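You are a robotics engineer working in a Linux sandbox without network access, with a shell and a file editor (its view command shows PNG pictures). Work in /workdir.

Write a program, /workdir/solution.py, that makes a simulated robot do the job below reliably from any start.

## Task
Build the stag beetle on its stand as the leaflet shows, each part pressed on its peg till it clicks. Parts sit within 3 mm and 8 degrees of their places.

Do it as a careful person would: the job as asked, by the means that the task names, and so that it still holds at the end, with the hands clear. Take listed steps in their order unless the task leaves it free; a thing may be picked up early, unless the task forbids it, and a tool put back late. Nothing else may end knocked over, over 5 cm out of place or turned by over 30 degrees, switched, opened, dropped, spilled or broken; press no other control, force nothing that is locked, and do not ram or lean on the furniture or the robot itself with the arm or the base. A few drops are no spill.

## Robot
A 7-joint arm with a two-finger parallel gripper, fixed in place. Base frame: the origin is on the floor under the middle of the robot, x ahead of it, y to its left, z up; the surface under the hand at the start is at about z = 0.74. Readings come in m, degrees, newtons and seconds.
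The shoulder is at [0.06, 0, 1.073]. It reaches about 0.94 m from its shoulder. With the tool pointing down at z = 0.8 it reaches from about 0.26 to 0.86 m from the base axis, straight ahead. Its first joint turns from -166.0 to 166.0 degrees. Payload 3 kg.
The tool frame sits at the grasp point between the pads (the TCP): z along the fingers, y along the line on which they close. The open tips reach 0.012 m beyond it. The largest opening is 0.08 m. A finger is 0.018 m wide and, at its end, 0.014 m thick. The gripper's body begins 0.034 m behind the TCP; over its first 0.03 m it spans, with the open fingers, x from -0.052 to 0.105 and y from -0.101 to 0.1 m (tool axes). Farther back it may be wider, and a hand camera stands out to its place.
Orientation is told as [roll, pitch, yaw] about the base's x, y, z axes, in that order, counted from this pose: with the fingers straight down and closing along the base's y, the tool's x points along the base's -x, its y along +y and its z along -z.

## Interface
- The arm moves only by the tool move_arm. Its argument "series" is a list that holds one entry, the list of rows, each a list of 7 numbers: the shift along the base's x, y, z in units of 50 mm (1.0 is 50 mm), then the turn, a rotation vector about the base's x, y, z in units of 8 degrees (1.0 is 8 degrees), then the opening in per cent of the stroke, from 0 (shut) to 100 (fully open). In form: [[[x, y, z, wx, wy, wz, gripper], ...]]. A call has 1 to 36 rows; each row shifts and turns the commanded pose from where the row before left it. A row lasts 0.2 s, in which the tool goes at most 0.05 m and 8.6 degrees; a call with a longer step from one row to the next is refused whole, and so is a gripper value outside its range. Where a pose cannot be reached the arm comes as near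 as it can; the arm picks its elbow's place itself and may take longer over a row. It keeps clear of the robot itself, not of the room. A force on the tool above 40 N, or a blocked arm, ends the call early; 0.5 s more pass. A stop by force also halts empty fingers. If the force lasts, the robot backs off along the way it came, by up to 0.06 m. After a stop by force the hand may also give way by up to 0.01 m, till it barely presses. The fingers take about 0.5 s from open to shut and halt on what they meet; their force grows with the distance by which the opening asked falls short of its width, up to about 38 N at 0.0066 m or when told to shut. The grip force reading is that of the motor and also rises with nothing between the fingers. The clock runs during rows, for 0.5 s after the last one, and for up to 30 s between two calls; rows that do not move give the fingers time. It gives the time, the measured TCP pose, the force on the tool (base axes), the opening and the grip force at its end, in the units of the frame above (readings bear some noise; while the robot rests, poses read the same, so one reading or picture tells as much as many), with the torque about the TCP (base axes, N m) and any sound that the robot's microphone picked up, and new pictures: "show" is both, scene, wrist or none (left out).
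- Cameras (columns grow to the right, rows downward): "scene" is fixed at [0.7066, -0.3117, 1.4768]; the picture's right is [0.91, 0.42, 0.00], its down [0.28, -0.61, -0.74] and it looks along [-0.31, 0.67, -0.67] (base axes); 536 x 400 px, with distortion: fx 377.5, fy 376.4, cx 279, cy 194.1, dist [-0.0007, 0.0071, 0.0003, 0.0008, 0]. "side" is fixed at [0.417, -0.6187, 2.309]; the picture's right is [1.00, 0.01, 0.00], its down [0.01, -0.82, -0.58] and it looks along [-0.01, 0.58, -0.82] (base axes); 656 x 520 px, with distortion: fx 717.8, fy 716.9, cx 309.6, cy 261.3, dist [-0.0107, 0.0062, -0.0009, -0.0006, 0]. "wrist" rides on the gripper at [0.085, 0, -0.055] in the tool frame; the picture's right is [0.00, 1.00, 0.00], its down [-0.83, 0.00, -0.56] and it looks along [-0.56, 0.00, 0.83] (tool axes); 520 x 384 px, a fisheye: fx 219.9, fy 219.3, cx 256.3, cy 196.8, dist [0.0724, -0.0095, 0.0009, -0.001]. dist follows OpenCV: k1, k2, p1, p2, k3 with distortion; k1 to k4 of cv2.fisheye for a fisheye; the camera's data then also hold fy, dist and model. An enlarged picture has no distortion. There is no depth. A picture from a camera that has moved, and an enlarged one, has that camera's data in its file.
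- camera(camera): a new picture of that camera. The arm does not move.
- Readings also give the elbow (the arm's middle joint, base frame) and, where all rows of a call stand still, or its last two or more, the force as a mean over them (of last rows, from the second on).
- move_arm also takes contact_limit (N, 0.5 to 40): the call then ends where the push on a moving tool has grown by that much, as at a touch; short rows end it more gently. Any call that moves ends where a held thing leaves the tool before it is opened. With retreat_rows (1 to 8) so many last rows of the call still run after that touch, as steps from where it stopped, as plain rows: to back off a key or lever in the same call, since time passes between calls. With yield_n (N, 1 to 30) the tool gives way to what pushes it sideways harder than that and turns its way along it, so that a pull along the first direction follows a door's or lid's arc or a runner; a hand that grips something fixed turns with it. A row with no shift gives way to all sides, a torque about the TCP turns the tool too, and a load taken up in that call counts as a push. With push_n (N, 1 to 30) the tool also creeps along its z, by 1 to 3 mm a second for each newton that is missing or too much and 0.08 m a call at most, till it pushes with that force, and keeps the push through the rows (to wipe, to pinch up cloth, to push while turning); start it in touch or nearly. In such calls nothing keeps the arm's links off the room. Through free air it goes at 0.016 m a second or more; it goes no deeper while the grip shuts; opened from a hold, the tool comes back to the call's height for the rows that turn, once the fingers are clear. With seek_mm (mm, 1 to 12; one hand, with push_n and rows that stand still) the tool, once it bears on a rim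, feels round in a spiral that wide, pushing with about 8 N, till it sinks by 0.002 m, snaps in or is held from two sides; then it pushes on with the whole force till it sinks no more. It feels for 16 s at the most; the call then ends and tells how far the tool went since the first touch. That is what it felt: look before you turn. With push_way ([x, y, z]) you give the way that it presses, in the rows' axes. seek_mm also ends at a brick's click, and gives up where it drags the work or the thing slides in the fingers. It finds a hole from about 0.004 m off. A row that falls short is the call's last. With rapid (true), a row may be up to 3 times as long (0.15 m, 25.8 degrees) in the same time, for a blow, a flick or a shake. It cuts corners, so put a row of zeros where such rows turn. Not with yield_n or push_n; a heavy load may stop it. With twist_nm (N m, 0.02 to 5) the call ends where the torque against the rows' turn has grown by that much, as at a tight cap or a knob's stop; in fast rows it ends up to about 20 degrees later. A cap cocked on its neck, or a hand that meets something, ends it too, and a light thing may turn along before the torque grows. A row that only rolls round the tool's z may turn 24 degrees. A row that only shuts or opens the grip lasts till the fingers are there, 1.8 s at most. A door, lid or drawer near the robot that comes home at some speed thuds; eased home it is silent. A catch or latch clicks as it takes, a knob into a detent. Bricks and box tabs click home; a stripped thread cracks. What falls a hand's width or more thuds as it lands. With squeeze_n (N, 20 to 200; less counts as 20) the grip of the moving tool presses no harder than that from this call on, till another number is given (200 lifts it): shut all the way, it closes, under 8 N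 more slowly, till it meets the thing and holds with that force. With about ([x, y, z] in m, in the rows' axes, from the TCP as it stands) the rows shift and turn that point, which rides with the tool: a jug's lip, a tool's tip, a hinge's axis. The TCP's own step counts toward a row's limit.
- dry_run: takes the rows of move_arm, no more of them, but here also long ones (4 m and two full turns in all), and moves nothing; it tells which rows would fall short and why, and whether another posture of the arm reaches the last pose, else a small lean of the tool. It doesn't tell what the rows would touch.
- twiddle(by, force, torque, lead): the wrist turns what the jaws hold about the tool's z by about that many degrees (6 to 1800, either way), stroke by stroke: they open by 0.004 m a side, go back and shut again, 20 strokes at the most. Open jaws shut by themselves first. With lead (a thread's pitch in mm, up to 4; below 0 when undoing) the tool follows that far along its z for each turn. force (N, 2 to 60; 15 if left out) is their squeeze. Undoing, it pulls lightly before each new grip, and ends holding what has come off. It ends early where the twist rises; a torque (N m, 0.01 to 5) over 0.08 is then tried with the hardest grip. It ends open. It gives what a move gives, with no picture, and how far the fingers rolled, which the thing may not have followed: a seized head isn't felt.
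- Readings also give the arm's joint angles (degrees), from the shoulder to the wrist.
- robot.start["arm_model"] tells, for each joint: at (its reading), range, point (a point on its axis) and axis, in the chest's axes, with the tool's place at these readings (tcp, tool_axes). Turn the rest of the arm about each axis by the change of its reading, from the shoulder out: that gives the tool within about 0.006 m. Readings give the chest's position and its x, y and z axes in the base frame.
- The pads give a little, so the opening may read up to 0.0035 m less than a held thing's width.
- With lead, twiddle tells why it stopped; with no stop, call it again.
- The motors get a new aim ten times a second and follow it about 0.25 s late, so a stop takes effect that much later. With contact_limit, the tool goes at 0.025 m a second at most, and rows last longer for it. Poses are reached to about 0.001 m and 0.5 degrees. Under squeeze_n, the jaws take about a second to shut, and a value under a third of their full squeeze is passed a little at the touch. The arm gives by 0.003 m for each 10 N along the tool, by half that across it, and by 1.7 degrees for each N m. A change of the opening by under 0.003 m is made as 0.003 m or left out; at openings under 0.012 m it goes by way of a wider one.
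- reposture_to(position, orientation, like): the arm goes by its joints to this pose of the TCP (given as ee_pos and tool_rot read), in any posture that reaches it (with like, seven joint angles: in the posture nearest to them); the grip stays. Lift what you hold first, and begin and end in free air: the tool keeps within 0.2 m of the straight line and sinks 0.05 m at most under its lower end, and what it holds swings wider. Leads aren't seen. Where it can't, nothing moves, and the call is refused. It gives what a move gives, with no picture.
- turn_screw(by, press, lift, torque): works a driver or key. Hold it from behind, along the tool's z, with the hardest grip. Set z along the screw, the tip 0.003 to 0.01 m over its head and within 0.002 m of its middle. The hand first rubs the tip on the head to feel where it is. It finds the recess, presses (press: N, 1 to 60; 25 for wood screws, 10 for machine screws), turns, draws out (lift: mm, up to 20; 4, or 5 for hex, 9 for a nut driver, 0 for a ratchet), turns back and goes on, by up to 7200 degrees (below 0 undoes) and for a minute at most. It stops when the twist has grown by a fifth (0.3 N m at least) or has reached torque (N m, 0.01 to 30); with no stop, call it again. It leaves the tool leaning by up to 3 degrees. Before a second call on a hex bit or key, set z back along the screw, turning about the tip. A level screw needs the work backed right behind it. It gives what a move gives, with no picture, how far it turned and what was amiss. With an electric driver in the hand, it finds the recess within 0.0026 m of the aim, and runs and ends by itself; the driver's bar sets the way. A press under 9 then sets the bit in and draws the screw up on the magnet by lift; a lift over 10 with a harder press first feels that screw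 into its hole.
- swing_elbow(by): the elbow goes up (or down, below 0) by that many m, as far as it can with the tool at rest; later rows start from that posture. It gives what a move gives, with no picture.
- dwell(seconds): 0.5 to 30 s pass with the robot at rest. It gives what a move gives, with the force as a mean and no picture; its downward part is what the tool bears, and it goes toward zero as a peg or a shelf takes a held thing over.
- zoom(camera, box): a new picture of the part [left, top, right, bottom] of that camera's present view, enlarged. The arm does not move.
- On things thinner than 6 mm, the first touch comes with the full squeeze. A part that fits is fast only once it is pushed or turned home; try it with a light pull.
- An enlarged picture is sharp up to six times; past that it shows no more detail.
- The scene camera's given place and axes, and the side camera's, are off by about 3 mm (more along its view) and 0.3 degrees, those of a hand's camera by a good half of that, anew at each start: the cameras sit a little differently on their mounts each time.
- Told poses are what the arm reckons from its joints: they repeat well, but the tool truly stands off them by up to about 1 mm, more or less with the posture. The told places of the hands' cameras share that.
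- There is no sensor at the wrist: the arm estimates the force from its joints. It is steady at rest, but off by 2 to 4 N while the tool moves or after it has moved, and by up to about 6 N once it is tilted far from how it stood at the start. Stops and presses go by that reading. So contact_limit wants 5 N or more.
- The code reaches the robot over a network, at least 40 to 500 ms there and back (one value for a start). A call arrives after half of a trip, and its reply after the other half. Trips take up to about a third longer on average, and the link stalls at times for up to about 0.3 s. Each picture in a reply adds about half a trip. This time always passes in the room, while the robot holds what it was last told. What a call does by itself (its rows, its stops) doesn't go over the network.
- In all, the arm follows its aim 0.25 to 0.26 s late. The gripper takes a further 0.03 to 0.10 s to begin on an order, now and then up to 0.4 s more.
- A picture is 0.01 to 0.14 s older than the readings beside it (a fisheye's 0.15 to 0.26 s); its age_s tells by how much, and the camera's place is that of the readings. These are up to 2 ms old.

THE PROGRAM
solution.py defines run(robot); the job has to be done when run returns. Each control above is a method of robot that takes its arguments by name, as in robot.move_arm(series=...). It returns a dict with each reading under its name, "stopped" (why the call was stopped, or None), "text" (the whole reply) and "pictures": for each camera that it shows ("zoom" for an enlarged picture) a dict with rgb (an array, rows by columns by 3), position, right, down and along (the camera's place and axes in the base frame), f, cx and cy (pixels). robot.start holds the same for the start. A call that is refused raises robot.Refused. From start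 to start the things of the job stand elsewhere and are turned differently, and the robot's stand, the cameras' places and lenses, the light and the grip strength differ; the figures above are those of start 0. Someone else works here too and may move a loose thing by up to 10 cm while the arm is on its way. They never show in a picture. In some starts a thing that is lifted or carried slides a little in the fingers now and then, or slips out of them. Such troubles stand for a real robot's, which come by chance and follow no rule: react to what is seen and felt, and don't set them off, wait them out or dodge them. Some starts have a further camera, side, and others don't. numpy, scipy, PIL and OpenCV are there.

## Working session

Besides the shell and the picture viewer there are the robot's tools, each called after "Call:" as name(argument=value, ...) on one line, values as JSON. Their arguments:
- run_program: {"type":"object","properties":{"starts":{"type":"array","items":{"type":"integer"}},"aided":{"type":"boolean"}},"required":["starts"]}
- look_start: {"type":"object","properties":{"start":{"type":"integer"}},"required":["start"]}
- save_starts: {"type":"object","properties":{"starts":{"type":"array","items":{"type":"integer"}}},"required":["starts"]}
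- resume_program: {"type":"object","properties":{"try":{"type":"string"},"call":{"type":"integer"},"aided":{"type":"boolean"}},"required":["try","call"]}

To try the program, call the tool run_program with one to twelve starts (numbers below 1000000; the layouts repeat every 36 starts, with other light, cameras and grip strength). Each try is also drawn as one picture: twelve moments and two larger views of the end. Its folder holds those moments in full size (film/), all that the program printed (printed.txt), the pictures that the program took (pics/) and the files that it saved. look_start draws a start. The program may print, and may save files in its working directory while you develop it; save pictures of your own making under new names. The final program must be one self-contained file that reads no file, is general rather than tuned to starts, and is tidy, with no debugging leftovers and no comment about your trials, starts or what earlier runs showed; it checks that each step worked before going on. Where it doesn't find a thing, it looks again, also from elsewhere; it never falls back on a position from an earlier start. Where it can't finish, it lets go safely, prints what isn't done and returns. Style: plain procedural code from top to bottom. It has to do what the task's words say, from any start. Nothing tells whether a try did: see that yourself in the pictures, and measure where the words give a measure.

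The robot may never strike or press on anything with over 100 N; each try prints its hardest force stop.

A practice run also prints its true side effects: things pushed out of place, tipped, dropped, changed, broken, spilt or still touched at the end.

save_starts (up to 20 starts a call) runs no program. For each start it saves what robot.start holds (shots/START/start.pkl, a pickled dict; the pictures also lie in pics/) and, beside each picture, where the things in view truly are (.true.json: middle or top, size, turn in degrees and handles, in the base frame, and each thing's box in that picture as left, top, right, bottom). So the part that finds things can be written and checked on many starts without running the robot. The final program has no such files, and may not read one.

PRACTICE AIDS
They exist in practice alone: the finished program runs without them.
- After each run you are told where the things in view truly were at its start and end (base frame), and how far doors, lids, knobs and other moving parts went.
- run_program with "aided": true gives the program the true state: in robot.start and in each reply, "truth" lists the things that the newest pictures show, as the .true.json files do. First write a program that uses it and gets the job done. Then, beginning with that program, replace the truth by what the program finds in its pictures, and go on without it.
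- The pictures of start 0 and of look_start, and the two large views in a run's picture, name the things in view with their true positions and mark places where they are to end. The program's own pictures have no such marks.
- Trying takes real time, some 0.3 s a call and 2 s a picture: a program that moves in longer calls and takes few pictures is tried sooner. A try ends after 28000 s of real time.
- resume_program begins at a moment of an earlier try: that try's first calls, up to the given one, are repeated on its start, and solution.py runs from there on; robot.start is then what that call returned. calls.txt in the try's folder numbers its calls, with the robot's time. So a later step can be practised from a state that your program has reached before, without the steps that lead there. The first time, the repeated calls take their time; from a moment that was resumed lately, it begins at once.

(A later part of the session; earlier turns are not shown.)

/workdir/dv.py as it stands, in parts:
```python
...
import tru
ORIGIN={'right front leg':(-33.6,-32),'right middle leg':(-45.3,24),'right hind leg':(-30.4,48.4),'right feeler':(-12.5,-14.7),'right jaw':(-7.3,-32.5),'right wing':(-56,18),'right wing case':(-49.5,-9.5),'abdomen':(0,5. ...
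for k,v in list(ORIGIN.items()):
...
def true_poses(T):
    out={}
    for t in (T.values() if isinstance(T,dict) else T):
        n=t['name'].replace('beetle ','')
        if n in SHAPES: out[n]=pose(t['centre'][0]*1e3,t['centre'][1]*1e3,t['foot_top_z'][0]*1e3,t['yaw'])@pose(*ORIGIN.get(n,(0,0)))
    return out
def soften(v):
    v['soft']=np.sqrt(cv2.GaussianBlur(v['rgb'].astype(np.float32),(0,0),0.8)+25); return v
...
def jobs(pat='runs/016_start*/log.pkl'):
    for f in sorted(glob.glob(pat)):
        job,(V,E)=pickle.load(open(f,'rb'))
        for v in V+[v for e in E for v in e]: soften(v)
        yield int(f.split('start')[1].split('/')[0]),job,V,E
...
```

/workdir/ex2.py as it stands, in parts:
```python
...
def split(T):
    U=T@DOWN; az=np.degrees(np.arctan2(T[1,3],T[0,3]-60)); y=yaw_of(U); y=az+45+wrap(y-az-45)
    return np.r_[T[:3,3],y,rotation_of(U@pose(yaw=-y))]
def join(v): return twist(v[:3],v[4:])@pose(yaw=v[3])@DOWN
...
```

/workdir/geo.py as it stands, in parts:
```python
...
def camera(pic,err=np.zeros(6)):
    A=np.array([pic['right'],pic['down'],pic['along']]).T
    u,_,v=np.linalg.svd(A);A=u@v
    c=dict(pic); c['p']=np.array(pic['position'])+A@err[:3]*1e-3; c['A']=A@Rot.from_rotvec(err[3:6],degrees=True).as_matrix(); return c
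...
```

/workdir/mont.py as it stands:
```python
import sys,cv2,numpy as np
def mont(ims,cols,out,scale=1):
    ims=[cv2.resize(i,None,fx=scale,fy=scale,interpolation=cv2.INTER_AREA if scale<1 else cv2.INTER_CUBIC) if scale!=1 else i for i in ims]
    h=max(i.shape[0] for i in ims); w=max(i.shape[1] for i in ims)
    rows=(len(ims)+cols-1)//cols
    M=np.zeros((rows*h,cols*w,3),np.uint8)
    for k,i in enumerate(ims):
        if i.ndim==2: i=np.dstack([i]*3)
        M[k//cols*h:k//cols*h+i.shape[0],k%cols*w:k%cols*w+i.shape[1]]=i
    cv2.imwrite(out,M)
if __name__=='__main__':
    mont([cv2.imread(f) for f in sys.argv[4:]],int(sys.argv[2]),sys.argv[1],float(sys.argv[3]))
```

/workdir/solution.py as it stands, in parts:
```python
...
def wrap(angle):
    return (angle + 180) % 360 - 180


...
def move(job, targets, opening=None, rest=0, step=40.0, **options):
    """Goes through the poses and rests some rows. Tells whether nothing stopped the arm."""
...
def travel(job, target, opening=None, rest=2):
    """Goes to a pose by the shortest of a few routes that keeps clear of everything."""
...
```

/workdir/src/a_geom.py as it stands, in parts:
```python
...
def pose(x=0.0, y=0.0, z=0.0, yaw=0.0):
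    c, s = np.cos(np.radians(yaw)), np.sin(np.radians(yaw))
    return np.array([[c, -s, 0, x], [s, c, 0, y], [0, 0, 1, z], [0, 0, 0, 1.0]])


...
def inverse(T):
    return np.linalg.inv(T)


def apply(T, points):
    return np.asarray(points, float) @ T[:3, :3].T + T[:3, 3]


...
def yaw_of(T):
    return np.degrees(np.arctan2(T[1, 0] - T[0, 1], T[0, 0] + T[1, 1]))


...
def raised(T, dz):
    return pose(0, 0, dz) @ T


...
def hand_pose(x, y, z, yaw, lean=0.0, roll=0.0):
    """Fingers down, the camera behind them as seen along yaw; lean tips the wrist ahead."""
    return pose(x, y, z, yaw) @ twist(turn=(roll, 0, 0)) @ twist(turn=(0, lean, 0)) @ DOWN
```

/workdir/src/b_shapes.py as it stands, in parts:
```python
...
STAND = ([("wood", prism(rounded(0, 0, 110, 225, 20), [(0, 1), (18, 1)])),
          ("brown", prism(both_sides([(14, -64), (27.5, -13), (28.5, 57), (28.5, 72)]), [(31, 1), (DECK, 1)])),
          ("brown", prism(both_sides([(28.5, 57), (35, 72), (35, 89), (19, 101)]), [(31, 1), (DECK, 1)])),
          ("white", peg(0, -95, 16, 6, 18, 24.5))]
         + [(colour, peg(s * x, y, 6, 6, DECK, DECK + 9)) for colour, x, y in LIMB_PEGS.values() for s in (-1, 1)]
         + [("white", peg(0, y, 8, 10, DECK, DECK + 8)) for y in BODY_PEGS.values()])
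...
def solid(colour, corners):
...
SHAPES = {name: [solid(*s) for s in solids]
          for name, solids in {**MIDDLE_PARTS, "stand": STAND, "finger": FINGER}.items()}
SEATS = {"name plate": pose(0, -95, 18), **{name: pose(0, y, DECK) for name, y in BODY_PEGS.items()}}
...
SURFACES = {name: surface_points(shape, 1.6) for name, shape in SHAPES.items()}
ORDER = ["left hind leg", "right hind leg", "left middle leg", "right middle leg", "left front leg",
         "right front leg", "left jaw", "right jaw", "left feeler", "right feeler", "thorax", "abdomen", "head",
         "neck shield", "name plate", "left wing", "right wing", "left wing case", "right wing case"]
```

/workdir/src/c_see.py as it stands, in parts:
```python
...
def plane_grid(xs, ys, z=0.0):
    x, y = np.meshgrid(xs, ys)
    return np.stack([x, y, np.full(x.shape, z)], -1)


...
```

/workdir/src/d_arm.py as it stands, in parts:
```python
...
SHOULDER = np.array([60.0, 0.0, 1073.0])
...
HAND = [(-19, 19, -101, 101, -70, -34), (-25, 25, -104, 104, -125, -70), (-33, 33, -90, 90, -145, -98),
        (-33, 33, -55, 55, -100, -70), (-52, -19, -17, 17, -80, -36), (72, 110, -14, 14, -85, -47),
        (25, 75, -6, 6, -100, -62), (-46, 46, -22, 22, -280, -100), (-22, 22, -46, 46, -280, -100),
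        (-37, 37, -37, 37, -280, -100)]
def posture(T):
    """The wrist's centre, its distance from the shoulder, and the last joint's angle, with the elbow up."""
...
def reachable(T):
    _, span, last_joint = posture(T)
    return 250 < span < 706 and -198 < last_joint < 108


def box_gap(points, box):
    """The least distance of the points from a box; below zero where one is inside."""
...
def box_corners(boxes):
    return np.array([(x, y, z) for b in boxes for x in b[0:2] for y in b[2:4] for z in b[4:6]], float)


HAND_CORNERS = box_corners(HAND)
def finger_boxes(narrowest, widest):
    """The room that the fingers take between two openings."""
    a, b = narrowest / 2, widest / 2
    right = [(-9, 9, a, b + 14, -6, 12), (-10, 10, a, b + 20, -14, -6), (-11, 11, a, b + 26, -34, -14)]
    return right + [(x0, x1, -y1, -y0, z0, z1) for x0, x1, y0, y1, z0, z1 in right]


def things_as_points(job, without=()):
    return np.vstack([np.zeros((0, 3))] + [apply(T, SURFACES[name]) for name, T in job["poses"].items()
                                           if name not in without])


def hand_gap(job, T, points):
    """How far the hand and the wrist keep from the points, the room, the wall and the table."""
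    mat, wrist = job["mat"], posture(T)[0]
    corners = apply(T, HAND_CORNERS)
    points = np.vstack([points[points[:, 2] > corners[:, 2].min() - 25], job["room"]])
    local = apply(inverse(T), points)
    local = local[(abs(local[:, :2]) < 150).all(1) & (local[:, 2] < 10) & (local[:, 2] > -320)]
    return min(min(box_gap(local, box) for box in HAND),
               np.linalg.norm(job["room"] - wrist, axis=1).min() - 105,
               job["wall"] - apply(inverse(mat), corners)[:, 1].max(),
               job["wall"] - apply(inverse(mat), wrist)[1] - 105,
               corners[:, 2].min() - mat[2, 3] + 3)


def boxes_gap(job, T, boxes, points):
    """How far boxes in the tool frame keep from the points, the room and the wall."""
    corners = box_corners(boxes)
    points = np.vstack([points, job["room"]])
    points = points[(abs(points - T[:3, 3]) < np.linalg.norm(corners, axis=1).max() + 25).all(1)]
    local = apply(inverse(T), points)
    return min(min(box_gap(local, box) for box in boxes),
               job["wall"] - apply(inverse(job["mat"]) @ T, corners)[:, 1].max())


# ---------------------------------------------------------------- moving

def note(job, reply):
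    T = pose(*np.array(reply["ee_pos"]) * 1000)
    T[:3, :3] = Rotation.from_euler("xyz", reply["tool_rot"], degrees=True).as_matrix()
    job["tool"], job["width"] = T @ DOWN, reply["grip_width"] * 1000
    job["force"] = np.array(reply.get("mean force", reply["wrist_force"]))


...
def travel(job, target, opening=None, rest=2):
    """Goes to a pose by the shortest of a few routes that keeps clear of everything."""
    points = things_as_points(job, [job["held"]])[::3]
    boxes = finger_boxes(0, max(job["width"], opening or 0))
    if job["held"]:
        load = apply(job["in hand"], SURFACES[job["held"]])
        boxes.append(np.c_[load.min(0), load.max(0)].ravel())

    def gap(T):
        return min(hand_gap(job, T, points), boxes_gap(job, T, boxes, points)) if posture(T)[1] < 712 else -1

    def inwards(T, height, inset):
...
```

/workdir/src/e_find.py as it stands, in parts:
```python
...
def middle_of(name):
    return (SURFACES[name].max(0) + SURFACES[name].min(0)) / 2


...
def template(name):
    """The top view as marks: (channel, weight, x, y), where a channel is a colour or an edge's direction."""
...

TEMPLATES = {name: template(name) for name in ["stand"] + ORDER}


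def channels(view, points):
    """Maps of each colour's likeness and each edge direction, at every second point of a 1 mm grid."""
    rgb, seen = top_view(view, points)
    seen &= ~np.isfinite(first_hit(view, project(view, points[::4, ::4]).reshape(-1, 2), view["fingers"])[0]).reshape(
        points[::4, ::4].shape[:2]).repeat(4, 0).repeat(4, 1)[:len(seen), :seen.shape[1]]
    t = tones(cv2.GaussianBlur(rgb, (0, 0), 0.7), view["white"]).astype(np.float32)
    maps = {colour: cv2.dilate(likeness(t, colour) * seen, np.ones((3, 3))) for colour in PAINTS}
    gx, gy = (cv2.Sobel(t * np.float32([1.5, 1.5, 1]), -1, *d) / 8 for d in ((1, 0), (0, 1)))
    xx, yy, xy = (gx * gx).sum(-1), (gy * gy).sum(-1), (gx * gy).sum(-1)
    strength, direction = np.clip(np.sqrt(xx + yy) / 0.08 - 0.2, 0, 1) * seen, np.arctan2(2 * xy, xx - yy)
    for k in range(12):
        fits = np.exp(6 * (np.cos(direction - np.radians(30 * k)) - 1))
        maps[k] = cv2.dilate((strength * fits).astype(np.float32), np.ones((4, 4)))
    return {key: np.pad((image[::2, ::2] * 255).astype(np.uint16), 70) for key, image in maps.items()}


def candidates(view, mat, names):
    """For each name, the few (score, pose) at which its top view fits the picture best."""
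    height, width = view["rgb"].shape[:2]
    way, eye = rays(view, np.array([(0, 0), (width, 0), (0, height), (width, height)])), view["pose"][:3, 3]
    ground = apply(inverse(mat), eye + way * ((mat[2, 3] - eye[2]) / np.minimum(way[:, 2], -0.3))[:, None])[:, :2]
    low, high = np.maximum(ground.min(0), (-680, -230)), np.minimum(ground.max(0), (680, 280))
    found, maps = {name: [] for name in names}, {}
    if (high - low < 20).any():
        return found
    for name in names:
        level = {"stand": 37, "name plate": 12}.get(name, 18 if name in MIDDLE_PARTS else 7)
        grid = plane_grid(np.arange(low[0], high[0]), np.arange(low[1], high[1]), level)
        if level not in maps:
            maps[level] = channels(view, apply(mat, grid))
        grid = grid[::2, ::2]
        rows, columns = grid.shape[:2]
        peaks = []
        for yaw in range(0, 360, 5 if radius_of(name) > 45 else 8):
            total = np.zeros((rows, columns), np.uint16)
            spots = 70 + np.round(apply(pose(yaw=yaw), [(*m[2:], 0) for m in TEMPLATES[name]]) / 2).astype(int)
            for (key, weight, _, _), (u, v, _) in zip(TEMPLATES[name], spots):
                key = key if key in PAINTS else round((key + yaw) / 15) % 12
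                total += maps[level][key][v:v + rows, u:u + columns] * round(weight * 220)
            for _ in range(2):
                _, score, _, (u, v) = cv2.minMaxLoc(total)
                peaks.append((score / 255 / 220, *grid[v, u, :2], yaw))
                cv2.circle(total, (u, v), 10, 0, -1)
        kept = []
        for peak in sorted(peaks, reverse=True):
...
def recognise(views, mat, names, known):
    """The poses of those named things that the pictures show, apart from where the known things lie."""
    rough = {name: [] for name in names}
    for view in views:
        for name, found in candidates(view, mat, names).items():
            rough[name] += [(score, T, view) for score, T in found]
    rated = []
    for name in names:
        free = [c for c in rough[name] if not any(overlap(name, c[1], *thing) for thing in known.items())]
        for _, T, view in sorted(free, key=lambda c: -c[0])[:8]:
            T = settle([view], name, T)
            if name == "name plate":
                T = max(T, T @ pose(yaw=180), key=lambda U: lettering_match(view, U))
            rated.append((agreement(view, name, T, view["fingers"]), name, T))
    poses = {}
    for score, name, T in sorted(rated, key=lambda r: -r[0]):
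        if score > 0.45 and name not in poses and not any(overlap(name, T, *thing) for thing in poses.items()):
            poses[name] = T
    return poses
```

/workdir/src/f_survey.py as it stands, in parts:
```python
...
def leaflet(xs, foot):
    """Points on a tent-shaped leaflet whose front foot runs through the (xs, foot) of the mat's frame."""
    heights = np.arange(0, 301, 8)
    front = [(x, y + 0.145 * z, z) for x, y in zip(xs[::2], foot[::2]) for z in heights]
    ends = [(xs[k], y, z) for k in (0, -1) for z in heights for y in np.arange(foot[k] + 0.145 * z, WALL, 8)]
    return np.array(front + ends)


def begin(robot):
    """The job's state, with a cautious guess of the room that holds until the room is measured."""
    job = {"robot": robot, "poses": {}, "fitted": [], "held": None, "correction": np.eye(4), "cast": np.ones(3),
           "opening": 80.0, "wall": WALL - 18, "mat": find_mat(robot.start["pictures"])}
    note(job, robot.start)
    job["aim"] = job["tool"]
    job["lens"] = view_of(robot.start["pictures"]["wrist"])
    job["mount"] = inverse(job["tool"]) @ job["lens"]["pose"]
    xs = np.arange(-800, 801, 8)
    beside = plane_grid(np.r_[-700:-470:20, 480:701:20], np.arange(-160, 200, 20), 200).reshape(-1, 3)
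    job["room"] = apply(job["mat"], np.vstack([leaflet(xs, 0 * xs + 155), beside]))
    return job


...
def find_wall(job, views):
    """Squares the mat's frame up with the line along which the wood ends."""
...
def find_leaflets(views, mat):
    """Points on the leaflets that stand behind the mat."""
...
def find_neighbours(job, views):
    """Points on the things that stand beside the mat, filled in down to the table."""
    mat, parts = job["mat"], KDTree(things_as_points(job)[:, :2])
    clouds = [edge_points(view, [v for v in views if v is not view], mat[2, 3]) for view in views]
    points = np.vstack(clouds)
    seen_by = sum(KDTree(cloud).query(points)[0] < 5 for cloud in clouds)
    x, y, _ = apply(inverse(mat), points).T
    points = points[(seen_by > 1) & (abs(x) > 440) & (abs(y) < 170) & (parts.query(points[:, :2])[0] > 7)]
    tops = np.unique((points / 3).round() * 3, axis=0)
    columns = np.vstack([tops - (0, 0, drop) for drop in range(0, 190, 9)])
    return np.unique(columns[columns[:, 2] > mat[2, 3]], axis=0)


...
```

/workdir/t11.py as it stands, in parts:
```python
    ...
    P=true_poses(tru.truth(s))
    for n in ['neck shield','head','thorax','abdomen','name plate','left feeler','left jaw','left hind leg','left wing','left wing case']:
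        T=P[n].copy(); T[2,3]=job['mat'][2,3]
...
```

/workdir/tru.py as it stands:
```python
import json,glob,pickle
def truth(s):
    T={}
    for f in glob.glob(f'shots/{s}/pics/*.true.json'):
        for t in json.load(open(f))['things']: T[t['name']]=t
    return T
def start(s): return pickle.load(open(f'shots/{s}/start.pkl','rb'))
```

```bash
cd /workdir && python3 - <<'E'
s=open('/workdir/src/b_shapes.py').read()
s=s.replace('''"stand": STAND, "finger"''','''"bare stand": STAND, "finger"''')
s+='''

def shape_stand(fitted):
    """Makes the shape called "stand" that of the bare stand with these parts on it."""
    SHAPES["stand"] = SHAPES["bare stand"] + [solid(s["colour"], apply(SEATS[name], s["corners"]))
                                              for name in fitted for s in SHAPES[name]]
    SURFACES["stand"] = np.vstack([SURFACES["bare stand"][SURFACES["bare stand"][:, 2] > 9]]
                                  + [apply(SEATS[name], SURFACES[name]) for name in fitted])
'''
open('/workdir/src/b_shapes.py','w').write(s)

s=open('/workdir/src/e_find.py').read()
s=s.replace('''TEMPLATES = {name: template(name) for name in ["stand"] + ORDER}


''','')
s=s.replace('''def candidates(view, mat, names):
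    """For each name, the few''','''def candidates(view, mat, templates):
    """For each name, the few''')
s=s.replace('found, maps = {name: [] for name in names}, {}','found, maps = {name: [] for name in templates}, {}')
s=s.replace('''    for name in names:
        level =''','''    for name, marks in templates.items():
        level =''').replace('for m in TEMPLATES[name]]','for m in marks]').replace('zip(TEMPLATES[name], spots)','zip(marks, spots)')
s=s.replace('np.uint16), 70)','np.uint16), 90)').replace('spots = 70 +','spots = 90 +')
s=s.replace('''    rough = {name: [] for name in names}
''','''    rough, templates = {name: [] for name in names}, {name: template(name) for name in names}
''').replace('candidates(view, mat, names).items()','candidates(view, mat, templates).items()')
open('/workdir/src/e_find.py','w').write(s)

s=open('/workdir/src/d_arm.py').read()
a=s.index('def things_as_points'); b=s.index('# ---------------------------------------------------------------- moving')
s=s[:a]+'''def things_as_points(job, without=()):
    return np.vstack([np.zeros((0, 3))] + [apply(T, SURFACES[name]) for name, T in job["poses"].items()
                                           if name not in without])


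def obstacles(job, without=()):
    return np.vstack([things_as_points(job, without), job["room"]])


def near(points, middle, radius):
    return points[(abs(points[:, 0] - middle[0]) < radius) & (abs(points[:, 1] - middle[1]) < radius)]


def hand_gap(job, T, points):
    """How far the hand and the wrist keep from the points, the wall and the table."""
    mat, wrist = job["mat"], posture(T)[0]
    corners = apply(T, HAND_CORNERS)
    points = points[points[:, 2] > min(corners[:, 2].min() - 25, wrist[2] - 90)]
    local = apply(inverse(T), near(points, apply(T, (0, 0, -120)), 230))
    local = local[(abs(local[:, :2]) < 135).all(1) & (local[:, 2] < -5) & (local[:, 2] > -310)]
    return min(min(box_gap(local, box) for box in HAND),
               np.linalg.norm((near(points, wrist, 140) - wrist) * (1, 1, 1.5), axis=1).min(initial=140) - 105,
               job["wall"] - apply(inverse(mat), corners)[:, 1].max(),
               job["wall"] - apply(inverse(mat), wrist)[1] - 105,
               corners[:, 2].min() - mat[2, 3] + 3)


def boxes_gap(job, T, boxes, points):
    """How far boxes in the tool frame keep from the points and the wall."""
    corners = apply(T, box_corners(boxes))
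    points = points[((points > corners.min(0) - 20) & (points < corners.max(0) + 20)).all(1)]
    local = apply(inverse(T), points)
    return min(20, *(box_gap(local, box) for box in boxes),
               job["wall"] - apply(inverse(job["mat"]), corners)[:, 1].max())


'''+s[b:]
s=s.replace('''    points = things_as_points(job, [job["held"]])[::3]
''','''    points = np.vstack([things_as_points(job, [job["held"]])[::4], job["room"]])
''')
open('/workdir/src/d_arm.py','w').write(s)
s=open('/workdir/src/f_survey.py').read()
s=s.replace('''    note(job, robot.start)
''','''    shape_stand([])
    note(job, robot.start)
''')
s=s.replace('''    columns = np.vstack([tops - (0, 0, drop) for drop in range(0, 190, 9)])
    return np.unique(columns[columns[:, 2] > mat[2, 3]], axis=0)
''','''    columns = np.vstack([(tops / (3, 3, 9) - (0, 0, drop)).round() * (3, 3, 9) for drop in range(1, 21)])
    return np.vstack([tops, np.unique(columns[columns[:, 2] > mat[2, 3]], axis=0)])
''').replace('tops = np.unique((points / 3).round() * 3, axis=0)','tops = np.unique((points / 3).round() * 3, axis=0)')
open('/workdir/src/f_survey.py','w').write(s)
E
echo "shape_stand([])" >> dv.py
cat > src/g_plan.py <<'E'


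# ---------------------------------------------------------------- choosing grips and places

# In a part's frame: the pads' middle (x, y), the fingertips' height, the pads' heading and the width between them.
FITTING_GRIPS = {
    "hind leg": [(18.5, -10.9, 1.2, -30.5, 12)], "middle leg": [(21, -1.2, 1.2, -3.8, 12)],
    "front leg": [(19.5, 5.3, 1.2, 15.5, 12)], "jaw": [(9.8, 19.4, 1.2, 58, 12)],
    "feeler": [(17.3, 6.9, 1.2, 21.8, 4.6)], "wing": [(20, 2.2, 3, 5.2, 6.5)], "wing case": [(-0.5, 0, 2.5, 0, 14)],
    "thorax": [(0, -3, 12.5, 90, 55.4), (0, 12, 19.5, 90, 38.6)], "abdomen": [(0, 3, 5, 90, 47.5)],
    "head": [(0, 9, 13.8, 0, 35)], "neck shield": [(0, -3, 14, 90, 61)], "name plate": [(0, 0, 3, 90, 63.6)]}
# Grips that only serve to lay a part somewhere else.
SPARE_GRIPS = {
    "hind leg": [(-3.5, 0, 1.2, 0, 14), (42, -44, 1.2, -79, 7)],
    "middle leg": [(-1, 0, 1.2, 0, 14), (54, -18.5, 1.2, -53, 7)],
    "front leg": [(-2, 0, 1.2, 0, 14), (45, 28.5, 1.2, 65, 7)],
    "jaw": [(0, -2.5, 1.2, 90, 14), (11, 44, 1.2, 90, 23)],
    "feeler": [(-2, 0, 1.2, 0, 14), (26.8, 29, 1.2, 82, 10)],
    "wing": [(-3, 0, 2.8, 0, 14), (52, 3.7, 2.8, -4, 6)],
    "wing case": [(58, 8, 2, 8, 39.5), (58, 8, 2, 28, 43), (58, 8, 2, -12, 43), (80, 10, 2, 6, 36)],
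    "thorax": [(0, 0, 8, 0, 47.5), (0, 0, 8, 90, 55.4)],
    "abdomen": [(0, -4.5, 4, 0, 60), (0, 0, 4, 60, 53), (0, 0, 4, 120, 53), (0, -3, 4, 30, 60), (0, -3, 4, 150, 60)],
    "head": [(0, 9, 8, 0, 35), (0, 9, 8, 20, 41), (0, 9, 8, -20, 41), (0, 6, 8, 90, 77.2)],
    "neck shield": [(0, -3, 8, 0, 31), (0, -3, 8, 20, 37), (0, -3, 8, -20, 37), (0, -3, 8, 90, 61)],
    "name plate": [(0, 0, 2, 0, 17.7)]}
STAND_GRIPS = {"stand": [(0, -95, 19.2, 90, 16)]}


def grips_of(name, table):
    """The tool's poses in the part's frame for the table's grips, either way round and leaning."""
    grips, left = [], name.startswith("left")
    for rank, (x, y, tips, heading, width) in enumerate(table[name.replace("left ", "").replace("right ", "")]):
        x, heading = (-x, 180 - heading) if left else (x, heading)
        opening = np.clip(width + 9, 13, 80)
        for flip in (0, 180):
            for lean in range(-16, 41, 8):
                tip = pose(x, y, tips + 9 * abs(np.sin(np.radians(lean))), heading + flip) @ pose(x=-0.15 * lean)
                T = tip @ hand_pose(0, 0, 0, 0, lean) @ pose(z=-12)
                own = apply(inverse(T), SURFACES[name][::1 + 3 * (name == "stand")])
                if min(box_gap(own, box) for box in HAND + finger_boxes(width + 2, opening)) > 0:
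                    grips.append({"pose": T, "width": width, "opening": opening, "key": (name, x, y, heading + flip),
                                  "cost": 3 * rank + 0.5 * abs(lean) + flip / 45})
    return grips


def strain(job, T, narrowest, widest, points):
    """How tight it is for the arm to come straight down to a pose: 0 with room to spare, infinite with none."""
    _, span, last_joint = posture(T)
    spare = min((709 - span) / 3, (155 - abs(last_joint + 45)) / 4)
    for dz in (0, 15, 35, 55):
        U = raised(T, dz)
        if not reachable(U):
            return np.inf
        spare = min(spare, 2 * boxes_gap(job, U, finger_boxes(narrowest, widest), points) - 1.5)
        spare = min(spare, hand_gap(job, U, points) - 4) if spare > 0 else spare
        if spare <= 0:
            return np.inf
    return 3 * max(0, 8 - spare)


def placing_grips(job, name, stand, points):
    """The grips with which the part can be set on its peg, each with the cost of doing so."""
    seat = stand @ SEATS[name]
    points = near(points, seat[:3, 3], 380)
    grips = [{**g, "cost": g["cost"] + strain(job, seat @ g["pose"], g["width"], g["width"] + 5, points)}
             for g in grips_of(name, FITTING_GRIPS)]
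    return [g for g in grips if np.isfinite(g["cost"])]


def best_grip(job, name, T, grips, points):
    """The cheapest of the grips by which the part can be lifted from this pose, or None."""
    points, body = near(points, T[:3, 3], 450), apply(T, SURFACES[name][::5])
    above = near(points[points[:, 2] > T[2, 3] + 28], body.mean(0), 90)
    if name != "stand" and len(above) and KDTree(above[:, :2]).query(body[:, :2])[0].min() < 2:
        return None
    best, least = None, np.inf
    for grip in sorted(grips, key=lambda g: g["cost"]):
        if grip["cost"] < least:
            cost = grip["cost"] + job["failed"].count(grip["key"]) * 25
            cost += strain(job, T @ grip["pose"], grip["width"], grip["opening"], points)
            if cost < least:
                best, least = grip, cost
    return best


def all_grips(name):
    return grips_of(name, SPARE_GRIPS) + grips_of(name, FITTING_GRIPS)


def free_spot(job, name, T, grip, next_grips):
    """A pose on the mat to which the grip can take the part from T, and where one of the next grips works."""
    mat, middle, points = job["mat"], middle_of(name) * (1, 1, 0), obstacles(job, [name])
    beetle = np.vstack([apply(job["poses"]["stand"] @ SEATS[part], SURFACES[part][::6]) for part in ORDER])
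    taken = apply(inverse(mat), np.vstack([points, beetle]))
    ground = np.zeros((500, 1100), np.uint8)
    ground[95:405, 125:975] = 1
    ground[(taken[:, 1] + 250).astype(int).clip(0, 499), (taken[:, 0] + 550).astype(int).clip(0, 1099)] = 0
    room = cv2.distanceTransform(ground, cv2.DIST_L2, 3)
    places = plane_grid(np.arange(-400, 401, 20), np.arange(-130, 131, 20)).reshape(-1, 3)
    far = np.linalg.norm(apply(mat, places) - SHOULDER, axis=1)
    way = np.linalg.norm(apply(mat, places) - apply(T, middle), axis=1)
    spots = []
    for turn in range(-180, 180, 20):
        U = pose(yaw=yaw_of(T) - yaw_of(mat) + turn) @ pose(*-middle)
        x, y, _ = np.moveaxis((places[:, None] + apply(U, SURFACES[name][::12]) + (550, 250, 0)).astype(int), -1, 0)
        gap = room[y, x].min(1)
        cost = way / 15 + abs(turn) / 15 + np.maximum(30 - gap, 0) + np.maximum(far - 720, 0) / 4
        spots += [(c, mat @ pose(*place) @ U) for c, place in zip(cost[gap > 8], places[gap > 8])]
    spots = [U for _, U in sorted(spots, key=lambda spot: spot[0]) if reachable(U @ grip["pose"])
             and any(reachable(U @ g["pose"]) for g in next_grips[:4])]
    for U in spots[:60] + spots[60::12]:
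        if (strain(job, U @ grip["pose"], grip["width"], grip["opening"], points) < 15
                and best_grip(job, name, U, next_grips[:4], points)):
            return U
    return None
E
cat > t12.py <<'E'
exec(open('dv.py').read())
def worlds():
    done=set()
    for s,job,V,E in jobs():
        P=true_poses(tru.truth(s))
        for n in P: job['poses'].setdefault(n,P[n])
        done.add(s); yield s,job
        last=job
    nb=apply(inverse(last['mat']),last['room']); nb=nb[(nb[:,1]<150)|(abs(nb[:,0])>400)]
    if not os.path.exists('sv2.pkl'):
        out={}
        for s,(mat,V,S) in pickle.load(open('sv.pkl','rb')).items():
            for v in V: soften(v)
            job={'mat':mat,'wall':250,'poses':{'stand':S}}; find_wall(job,V); job['poses'].update(recognise(V,job['mat'],ORDER,job['poses']))
            job['room']=np.vstack([find_leaflets(V,job['mat']),apply(job['mat'],nb)]); out[s]=job
        pickle.dump(out,open('sv2.pkl','wb'))
    for s,job in pickle.load(open('sv2.pkl','rb')).items():
        if s not in done: done.add(s); yield s,job
    M=pickle.load(open('mats.pkl','rb')); xs=np.arange(-210,211,4)
    for s in range(36):
        if s not in done: yield s,{'mat':M[s],'wall':266,'poses':true_poses(tru.truth(s)),'room':apply(M[s],np.vstack([nb,leaflet(xs,0*xs+176)]))}
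short=lambda n:''.join(w[:2] for w in n.split())
if __name__=='__main__':
  for s,job in worlds():
    if len(sys.argv)>1 and str(s) not in sys.argv[1:]: continue
    t=time.time(); job['failed']=[]; shape_stand([]); fitted=[]; line=[]; home=job['poses']['stand']; mat=job['mat']
    if len(job['poses']) not in (16,20): line.append('missing '+str([n for n in ORDER if n not in job['poses']]))
    for back in range(0,90,10):
        S=pose(*-back*mat[:3,1])@home
        if all(min([g['cost'] for g in placing_grips(job,n,S,job['room'])]+[99])<20 for n in ORDER[4:10]+['head']): break
    for n in ORDER:
        if n=='left front leg': job['poses']['stand']=S
        pts=obstacles(job,[n]); G=sorted(placing_grips(job,n,job['poses']['stand'],pts),key=lambda g:g['cost'])
        if not G: line.append(short(n)+' NOPLACE')
        elif n in job['poses']:
            T=job['poses'][n]; g=best_grip(job,n,T,G,pts)
            if not g:
                g=best_grip(job,n,T,all_grips(n),pts)
                if not g: line.append(f"{short(n)} NOPICK {apply(inverse(mat)@T,middle_of(n))[:2].round()} {yaw_of(inverse(mat)@T):.0f} d{np.linalg.norm((apply(T,middle_of(n))-SHOULDER)[:2]):.0f}")
                else: line.append(short(n)+(' st' if free_spot(job,n,T,g,G) is not None else ' NOSPOT'))
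            elif g['cost']>25: line.append(f"{short(n)} c{g['cost']:.0f}")
        job['poses'].pop(n,0); fitted.append(n); shape_stand(fitted)
    print(s,'back',back,f'{time.time()-t:.0f}s',' | '.join(line),flush=True)
E
OMP_NUM_THREADS=1 timeout 550 python3 t12.py
```

```text
14 back 30 8s lefrle NOPICK [-120.   13.] 7 d526 | rifrle NOPICK [129.   3.] -2 d460 | lefe NOPLACE | rife c44 | nesh NOPICK [296. 197.] -173 d679 | lewi NOPICK [-150.  111.] 2 d627 | riwi NOPICK [148. 106.] 8 d564
16 back 40 9s lefrle NOPICK [-133.    9.] 8 d621 | lefe NOPLACE | rife c44 | lewi NOPICK [-153.  120.] 5 d730 | riwi NOPICK [148. 118.] 4 d675 | lewica st
19 back 0 11s lefrle c27 | lefe NOPLACE | rife st | he st | lewi NOPICK [-152.  110.] 4 d742 | riwi NOPICK [167. 113.] 8 d672 | lewica st | riwica NOPICK [423. 178.] -7 d779
24 back 50 10s lefrle NOPICK [-149.   18.] 19 d597 | lefe NOPLACE | rife c44 | lewi NOPICK [-161.  127.] -5 d706 | riwi NOPICK [157. 116.] 4 d688 | lewica NOPICK [-406.  204.] 25 d868 | riwica st
32 back 20 10s lefrle c27 | lefe NOPLACE | rife c44 | nesh st | napl c25 | lewi NOPICK [-196.  113.] -8 d769 | riwi NOPICK [119. 114.] 6 d702 | lewica st
35 back 0 12s rifrle st | leja st | lefe NOPLACE | rife st | he st | napl st | lewi NOPICK [-167.  114.] 3 d763 | riwi st | lewica NOPICK [-424.   89.] 178 d875
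0 back 0 9s lefrle c27 | rifrle c27 | lefe NOPLACE | rife st | nesh NOPICK [317. 205.] 41 d803 | lewi NOPICK [-164.   99.] 1 d694 | riwi NOPICK [140. 116.] -0 d677 | lewica st
1 back 10 10s missing ['right front leg'] | lefe NOPLACE | rife c44 | th st | nesh NOPICK [297. 211.] -123 d733 | lewi NOPICK [-149.  127.] -2 d654 | riwi NOPICK [139. 114.] -5 d604 | lewica st
13 back 0 9s rifrle c27 | lefe NOPLACE | rife NOPICK [-27. 138.] -103 d658 | he st | lewi NOPICK [-186.  126.] -9 d712 | riwi NOPICK [107. 135.] -177 d629 | riwica st
23 back 0 10s rifrle c27 | lefe NOPLACE | rife NOPICK [ 46. 124.] -106 d642 | nesh st | lewi st | riwi NOPICK [183. 106.] 3 d612 | lewica NOPICK [-299.  202.] -31 d848
25 back 0 9s missing ['left front leg', 'left jaw'] | rifrle c27 | lefe NOPLACE | rife c44 | lewi NOPICK [-157.  103.] 9 d659 | riwi NOPICK [138. 117.] 5 d742 | lewica st
27 back 0 9s lefrle c27 | rija st | lefe NOPLACE | rife NOPICK [ 24. 132.] 107 d647 | he NOPICK [-287.  213.] -19 d833 | lewi NOPICK [-170.  127.] 6 d702 | riwi NOPICK [157. 102.] -0 d608 | lewica c36
31 back 0 8s lefrle c39 | rifrle c27 | leja st | lefe NOPLACE | rife c44 | lewi NOPICK [-139.  135.] 3 d772 | riwi NOPICK [153. 128.] -13 d718 | lewica NOPICK [-295.  189.] 37 d886
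34 back 0 11s lefrle st | lefe NOPLACE | rife c44 | ab NOPICK [335. 179.] 6 d828 | he st | lewi NOPICK [-153.  108.] 3 d615 | riwi NOPICK [146. 121.] 173 d686 | lewica NOPICK [-277.  229.] -175 d750
2 back 0 9s lefrle c31 | lefe NOPLACE | ab st | lewi NOPICK [-112.  119.] -3 d698 | lewica st
3 back 0 7s lefrle NOPICK [-132.   12.] 9 d555 | lefe NOPLACE | lewi NOPICK [-115.  136.] -0 d667
4 back 0 9s rimile NOPICK [261. 203.] 15 d749 | lefrle c27 | lefe NOPLACE | ab st | lewi NOPICK [-181.  120.] -8 d652 | lewica st
5 back 10 8s lefe NOPLACE | lewi NOPICK [-202.  117.] -5 d710 | lewica NOPICK [-306.  190.] -176 d816
6 back 0 8s lefrle c27 | lefe NOPLACE | napl NOPICK [277. 211.] 63 d846 | lewi NOPICK [-143.  104.] 9 d669
7 back 10 9s lefrle NOPICK [-117.   17.] 8 d524 | rifrle NOPICK [136.  26.] -0 d468 | leja st | lefe NOPLACE | napl st | lewi NOPICK [-144.  120.] -3 d628 | lewica c26
8 back 0 8s lefrle c27 | lefe NOPLACE | lewi st | lewica st
9 back 0 6s lefrle c35 | lefe NOPLACE | lewi NOPICK [-149.  113.] 2 d724 | lewica NOPICK [-420.  120.] 38 d881
10 back 0 8s lefrle c27 | lefe NOPLACE | nesh st | lewi NOPICK [-184.  140.] -3 d739
11 back 0 7s rimile c26 | lefrle NOPICK [-133.   21.] 12 d606 | rifrle c27 | lefe NOPLACE | he NOPICK [-305.  199.] -168 d836 | lewi NOPICK [-152.  122.] -13 d709
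12 back 0 6s rifrle c27 | lefe NOPLACE | napl NOPLACE | lewi NOPICK [-168.  123.] -12 d616
15 back 20 7s rifrle c27 | lefe NOPLACE | lewica c28
17 back 0 7s lefrle c29 | lefe NOPLACE | lewi NOPICK [-188.  114.] 4 d714
18 back 0 10s lefrle NOPICK [-135.   11.] 7 d556 | lefe NOPLACE | ab st | he st | lewi NOPICK [-178.  101.] -2 d656 | lewica st
20 back 0 8s rifrle c41 | leja st | lefe NOPLACE | lewi NOPICK [-148.  109.] -6 d609 | lewica NOPICK [-308.  187.] -8 d758
21 back 0 8s lefrle NOPICK [-131.    2.] 9 d587 | lefe NOPLACE | lewi NOPICK [-167.  112.] -3 d702 | lewica NOPICK [-327.  171.] 20 d816
22 back 0 7s lefrle c27 | rifrle c27 | lefe NOPLACE | lewi NOPICK [-93. 137.] 14 d668
26 back 0 8s lefrle c27 | lefe NOPLACE | napl c25 | lewi NOPICK [-122.   93.] -0 d594 | lewica st
28 back 0 7s lefrle c27 | rifrle c27 | lefe NOPLACE | lewi NOPICK [-152.  118.] 11 d680 | lewica NOPICK [-323.  179.] -11 d816
29 back 0 9s lefrle NOPICK [-128.    4.] 1 d603 | lefe NOPLACE | nesh st | lewi NOPICK [-151.  103.] 4 d703 | lewica NOPICK [-284.  187.] 131 d832
```

```bash
cd /workdir && cat > t13.py <<'E'
exec(open('dv.py').read())
for n in ('left feeler','right feeler'):
  for lean in (0,8):
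    x,y,tips,heading,width=FITTING_GRIPS['feeler'][0]
    x,heading=(-x,180-heading) if n[0]=='l' else (x,heading)
    T=pose(x,y,tips+9*abs(np.sin(np.radians(lean))),heading)@pose(x=-0.15*lean)@hand_pose(0,0,0,0,lean)@pose(z=-12)
    own=apply(inverse(T),SURFACES[n]); print([round(box_gap(own,b),1) for b in finger_boxes(6.6,13.6)])
    b=finger_boxes(6.6,13.6)
    for bb in (b[0],b[3]):
        low,high=np.array(bb[0::2]),np.array(bb[1::2]); g=np.maximum(low-own,own-high).max(1); print(SURFACES[n][g.argmin()].round(1),g.min().round(1))
print([(g['cost'],g['key']) for g in grips_of('right feeler',FITTING_GRIPS)])
for n in ORDER:
    if n[0]!='l': print(n,[len(grips_of(n,{k:[g] for k in T})) for T in (FITTING_GRIPS,SPARE_GRIPS) for g in T[n.replace('right ','')]])
E
python3 t13.py
```

```text
[np.float64(0.7), np.float64(8.6), np.float64(16.3), np.float64(0.5), np.float64(8.2), np.float64(16.2)]
[-27.    7.9   7.4] 0.6
[-7.  7. 11.] 0.5
[np.float64(0.9), np.float64(10.6), np.float64(18.5), np.float64(0.3), np.float64(10.6), np.float64(18.5)]
[-27.    7.9   7.4] 0.8
[-7.   6.   4.5] 0.3
[np.float64(0.5), np.float64(8.2), np.float64(16.2), np.float64(0.7), np.float64(8.6), np.float64(16.3)]
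[ 7.  7. 11.] 0.5
[27.   7.9  7.4] 0.6
[np.float64(0.3), np.float64(10.6), np.float64(18.5), np.float64(0.9), np.float64(10.6), np.float64(18.5)]
[7.  6.  4.5] 0.3
[27.   7.9  7.4] 0.8
[(8.0, ('right feeler', 17.3, 6.9, 21.8)), (4.0, ('right feeler', 17.3, 6.9, 21.8)), (0.0, ('right feeler', 17.3, 6.9, 21.8)), (4.0, ('right feeler', 17.3, 6.9, 21.8)), (8.0, ('right feeler', 17.3, 6.9, 201.8)), (4.0, ('right feeler', 17.3, 6.9, 201.8)), (8.0, ('right feeler', 17.3, 6.9, 201.8)), (12.0, ('right feeler', 17.3, 6.9, 201.8)), (16.0, ('right feeler', 17.3, 6.9, 201.8)), (20.0, ('right feeler', 17.3, 6.9, 201.8)), (24.0, ('right feeler', 17.3, 6.9, 201.8))]
right hind leg [16, 13, 16]
right middle leg [16, 16, 16]
right front leg [16, 16, 16]
right jaw [16, 16, 16]
right feeler [11, 16, 16]
thorax [16, 16, 16, 16]
abdomen [16, 16, 16, 16, 16, 16]
head [16, 16, 3, 3, 16]
neck shield [16, 16, 16, 14, 16]
name plate [16, 16]
right wing [16, 16, 16]
right wing case [15, 16, 8, 14, 11]
```

```bash
cd /workdir && cat > t13.py <<'E'
exec(open('dv.py').read())
shape_stand(ORDER[:8])
for g in grips_of('right feeler',FITTING_GRIPS)[:4]:
    T=SEATS['right feeler']@g['pose']; own=apply(inverse(T),SURFACES['stand'])
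    for bb in finger_boxes(4.6,9.6):
        low,high=np.array(bb[0::2]),np.array(bb[1::2]); gg=np.maximum(low-own,own-high).max(1); print(SURFACES['stand'][gg.argmin()].round(1),gg.min().round(1),end=' ')
    print()
E
python3 t13.py
```

```text
[35. 89. 36.] 3.5 [ 19.7 110.6  48.2] 5.0 [ 15.3 104.8  47.5] 11.7 [60.4 75.6 42.7] -0.8 [41.  57.8 48.3] 4.9 [35.8 54.6 48.1] 11.3 
[35. 89. 36.] 2.0 [ 19.7 110.6  48.2] 6.0 [ 13.8 102.9  47.3] 13.7 [60.  75.8 40.2] -0.7 [40.7 56.7 48.6] 5.8 [33.1 54.5 48. ] 13.0 
[35. 89. 36.] 1.2 [ 20.7 112.4  48.4] 6.8 [ 20.7 112.4  48.4] 14.8 [59.7 75.1 39.8] -0.6 [40.7 56.7 48.6] 6.6 [40.4 56.5 48.7] 14.5 
[35. 89. 36.] 3.6 [ 24.6 117.5  47.9] 9.7 [72.4 94.4 44.1] 16.4 [59.7 74.7 41.3] -0.2 [67.7 84.5 44.3] 9.4 [72.4 94.4 44.1] 16.4 
```

```bash
cd /workdir && cat > ex6.py <<'E'
import pickle
def tr(reply,n):
    for t in reply['truth']:
        if t['name'].replace('beetle ','')==n: return np.array(t['centre'])*1e3,t['yaw'],t['tilt']
def run(robot):
    job,_=pickle.load(open('/workdir/runs/016_start24/log.pkl','rb')); job['robot']=robot; shape_stand([]); note(job,robot.start); job['aim']=job['tool']
    mat=job['mat']; my=yaw_of(mat)
    for n,p,lean,way,depth in (('left wing',(-70,-16,1.8),0,(0,-25,0),2.5),('left wing',(-70,-16,1.8),16,(-30,0,0),2.5),('left wing case',(-58,8,16),35,(0,-70,0),2.5),('right wing case',(58,8,16),0,(20,-30,0),2.5),('right middle leg',(23,-1.4,12),16,(0,40,0),2.5),('name plate',(0,0,15),0,(0,40,0),2.5)):
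        T=job['poses'][n]; P=apply(T,p); yaw=my-90
        if lean>30: yaw=np.degrees(np.arctan2(-P[1],60-P[0]))
        H=hand_pose(0,0,0,yaw,lean); H=pose(*P-apply(H,(-9*np.sign(lean),0,12)))@H
        if not reachable(H): H=hand_pose(0,0,0,yaw+180,-min(lean,12)); H=pose(*P-apply(H,(9*np.sign(lean),0,12)))@H
        pts=obstacles(job,[n]); print(n,'gap',round(hand_gap(job,H,pts)),reachable(H),round(posture(H)[1]))
        if hand_gap(job,H,pts)<4 or not travel(job,raised(H,45),0): print('skip'); continue
        move(job,[raised(H,6)],rest=2); f0=job['force']; a=tr(robot.camera(camera='wrist'),n)
        move(job,[raised(H,-depth)],step=2,rest=2); print(' press',(job['force']-f0).round(1),round(job['tool'][2,3]-H[2,3],1))
        d=mat[:3,:3]@way
        move(job,[pose(*d)@job['aim']],step=8,rest=2); print(' end',(job['force']-f0).round(1),(job['tool']-H)[:3,3].round(1))
        move(job,[raised(job['aim'],45)],rest=2); b=tr(robot.camera(camera='wrist'),n)
        print(' wanted',d.round(),a,b and (b[0]-a[0],b[1:]))
        if b: job['poses'][n]=pose(*b[0]-a[0])@T
E
cat src/[a-g]_*.py ex6.py > solution.py; tail -3 runs/016_start24/calls.txt
```

```text
29 42.5 s move_arm
30 42.6 s zoom
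31 64.2 s dry_run
```

Call:
resume_program(try="016_start24", call=30, aided=true)

```text
start 24: the program ran to its end; ended at 61 s after 14 calls; force stops 0; side effects: none; picture: runs/017_start24/film.png
truly, at the start (base frame, m): beetle stand middle [0.469, 0.439, 0.762], turned -53.0 degrees; beetle abdomen middle [0.639, 0.104, 0.751], turned -30.0 degrees; beetle thorax middle [0.042, 0.654, 0.759], turned -103.0 degrees; neck shield middle [0.748, 0.152, 0.754], turned 105.0 degrees; beetle head middle [0.162, 0.628, 0.752], turned 128.0 degrees; name plate middle [0.664, 0.022, 0.747], turned 28.0 degrees; left front leg middle [0.352, 0.519, 0.746], turned -26.0 degrees; left middle leg middle [0.214, 0.525, 0.746], turned -46.0 degrees; left hind leg middle [0.296, 0.365, 0.746], turned -135.0 degrees; left jaw middle [0.164, 0.466, 0.746], turned 54.0 degrees; left feeler middle [0.332, 0.677, 0.746], turned -18.0 degrees; left wing middle [0.42, 0.606, 0.745], turned -50.0 degrees; left wing case middle [0.303, 0.834, 0.748], turned -19.0 degrees; right front leg middle [0.545, 0.32, 0.746], turned -47.0 degrees; right middle leg middle [0.568, 0.181, 0.746], turned -41.0 degrees; right hind leg middle [0.375, 0.244, 0.746], turned -2.0 degrees
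truly, at the end (base frame, m): beetle stand middle [0.469, 0.439, 0.762], turned -53.0 degrees; beetle abdomen middle [0.639, 0.104, 0.751], turned -30.0 degrees; beetle thorax middle [0.042, 0.654, 0.759], turned -103.0 degrees; neck shield middle [0.748, 0.152, 0.754], turned 105.0 degrees; beetle head middle [0.162, 0.628, 0.752], turned 128.0 degrees; name plate middle [0.664, 0.022, 0.747], turned 28.0 degrees; left front leg middle [0.352, 0.519, 0.746], turned -26.0 degrees; left middle leg middle [0.214, 0.525, 0.746], turned -46.0 degrees; left hind leg middle [0.296, 0.365, 0.746], turned -135.0 degrees; left jaw middle [0.164, 0.466, 0.746], turned 54.0 degrees; left feeler middle [0.332, 0.677, 0.746], turned -18.0 degrees; left wing middle [0.42, 0.606, 0.745], turned -50.0 degrees; left wing case middle [0.303, 0.834, 0.748], turned -19.0 degrees; right front leg middle [0.545, 0.32, 0.746], turned -47.0 degrees; right middle leg middle [0.574, 0.184, 0.746], turned -36.0 degrees; right hind leg middle [0.375, 0.244, 0.746], turned -2.0 degrees
left wing gap -2 True 633
skip
left wing gap -10 True 594
skip
left wing case gap 4 True 703
skip
right wing case gap 10 True 698
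 press [-1.2  1.2  6. ] 0.5
 end [-0.6  3.7  5.6] [ -6.  -33.7   0.4]
 wanted [ -7. -35.   0.] None None
right middle leg gap 35 True 446
 press [-2.2  0.2  7.6] -0.2
 end [1.1 0.6 1. ] [28.9 27.7 -2.9]
 wanted [28. 28.  0.] (array([568., 181., 746.]), -41.0, 0) (array([6., 3., 0.]), (-36.0, 0))
name plate gap -4 True 526
skip
```

View /workdir/runs/017_start24/film.png

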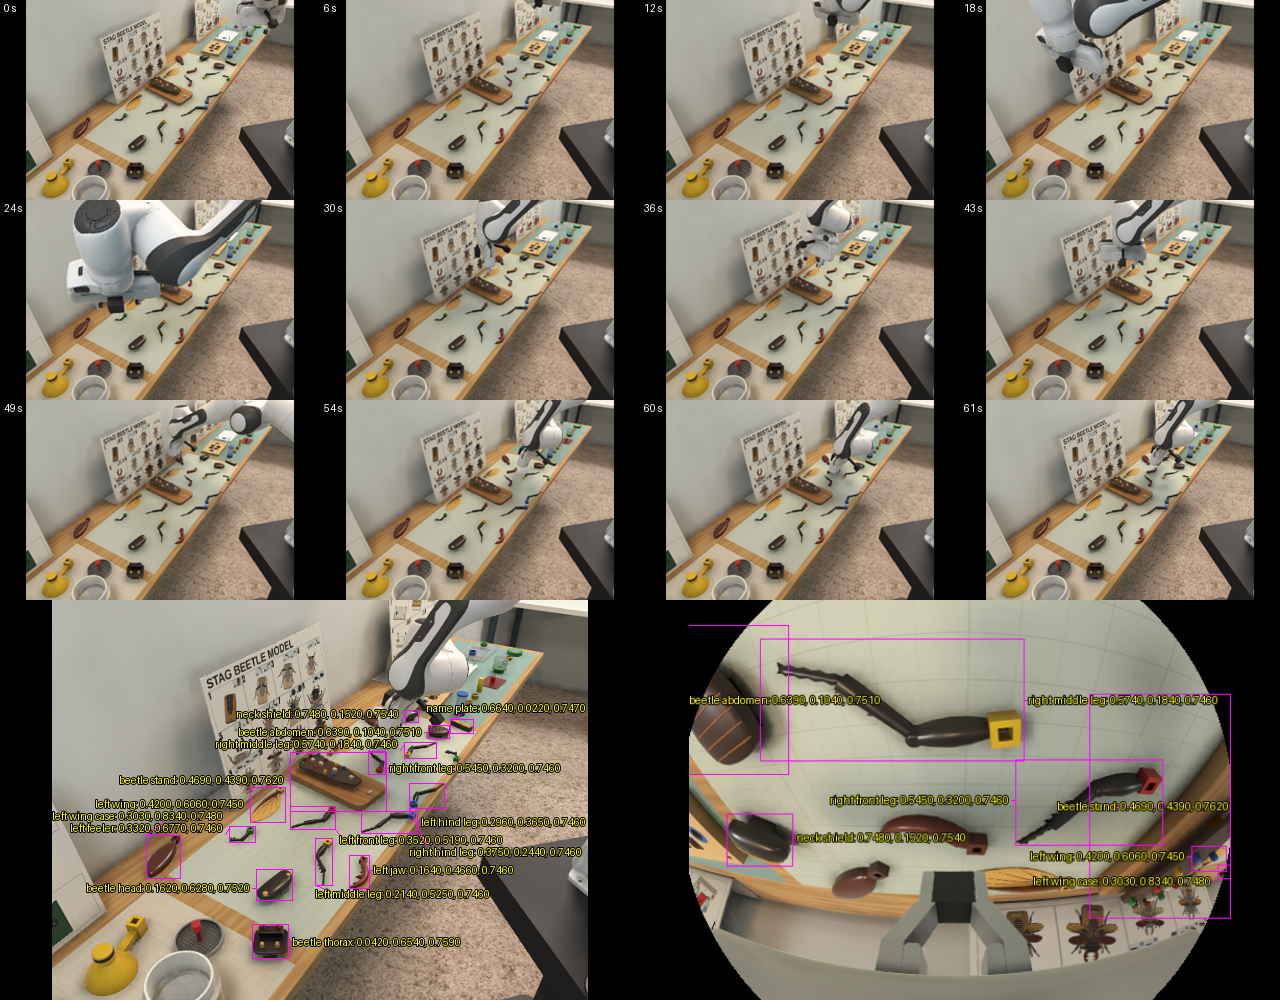

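```bash
cd /workdir && cat > ex6.py <<'E'
import pickle
def tr(reply,n):
    for t in reply['truth']:
        if t['name'].replace('beetle ','')==n: return np.array(t['centre'])*1e3,t['yaw'],t['tilt']
def run(robot):
    job,_=pickle.load(open('/workdir/runs/016_start24/log.pkl','rb')); job['robot']=robot; shape_stand([]); note(job,robot.start); job['aim']=job['tool']
    mat=job['mat']; my=yaw_of(mat)
    for n,p,lean,way,depth in (('left wing',(-70,-16,1.8),0,(0,-25,0),2.5),('left wing',(-70,-16,1.8),-12,(-25,0,0),1.5),('left wing case',(-58,8,16),38,(0,-70,0),2.5),('left middle leg',(-23,-1.4,12),0,(0,30,0),2),('left hind leg',(0,0,11),0,(-30,0,0),2),('left jaw',(-16,32,11.7),0,(-25,0,0),2),('left front leg',(0,0,11),16,(0,-25,0),2),('left feeler',(0,0,11),-12,(0,-40,0),2),('head',(0,9,24),0,(0,30,0),1.5)):
        T=job['poses'][n]; P=apply(T,p); pts=obstacles(job,[n]); best=None
        for yaw in range(0,360,10):
            H=hand_pose(0,0,0,yaw,lean); H=pose(*P-apply(H,(-9*np.sign(lean),0,12)))@H
            if reachable(H) and reachable(raised(H,45)):
                g=min(hand_gap(job,H,pts),15)-abs(wrap(yaw-my-90))/100
                if not best or g>best[0]: best=(g,H,yaw)
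        if not best or best[0]<1 or not travel(job,raised(best[1],45),0): print(n,'skip',best and best[0]); continue
        H=best[1]
        move(job,[raised(H,6)],rest=2); f0=job['force']; a=tr(robot.camera(camera='wrist'),n)
        move(job,[raised(H,-depth)],step=2,rest=2); print(n,round(wrap(best[2]-my)),' press',(job['force']-f0).round(1),round(job['tool'][2,3]-H[2,3],1),end='')
        d=mat[:3,:3]@way
        move(job,[pose(*d)@job['aim']],step=8,rest=2); print(' end',(job['force']-f0).round(1),(job['tool']-H)[:3,3].round(1),end='')
        move(job,[raised(job['aim'],45)],rest=2); b=tr(robot.camera(camera='wrist'),n)
        print(' moved',a and b and (b[0]-a[0],b[1]-a[1],b[2]))
        if b and a: job['poses'][n]=pose(*b[0]-a[0])@T
E
cat src/[a-g]_*.py ex6.py > solution.py
```

```text
(no output)
```

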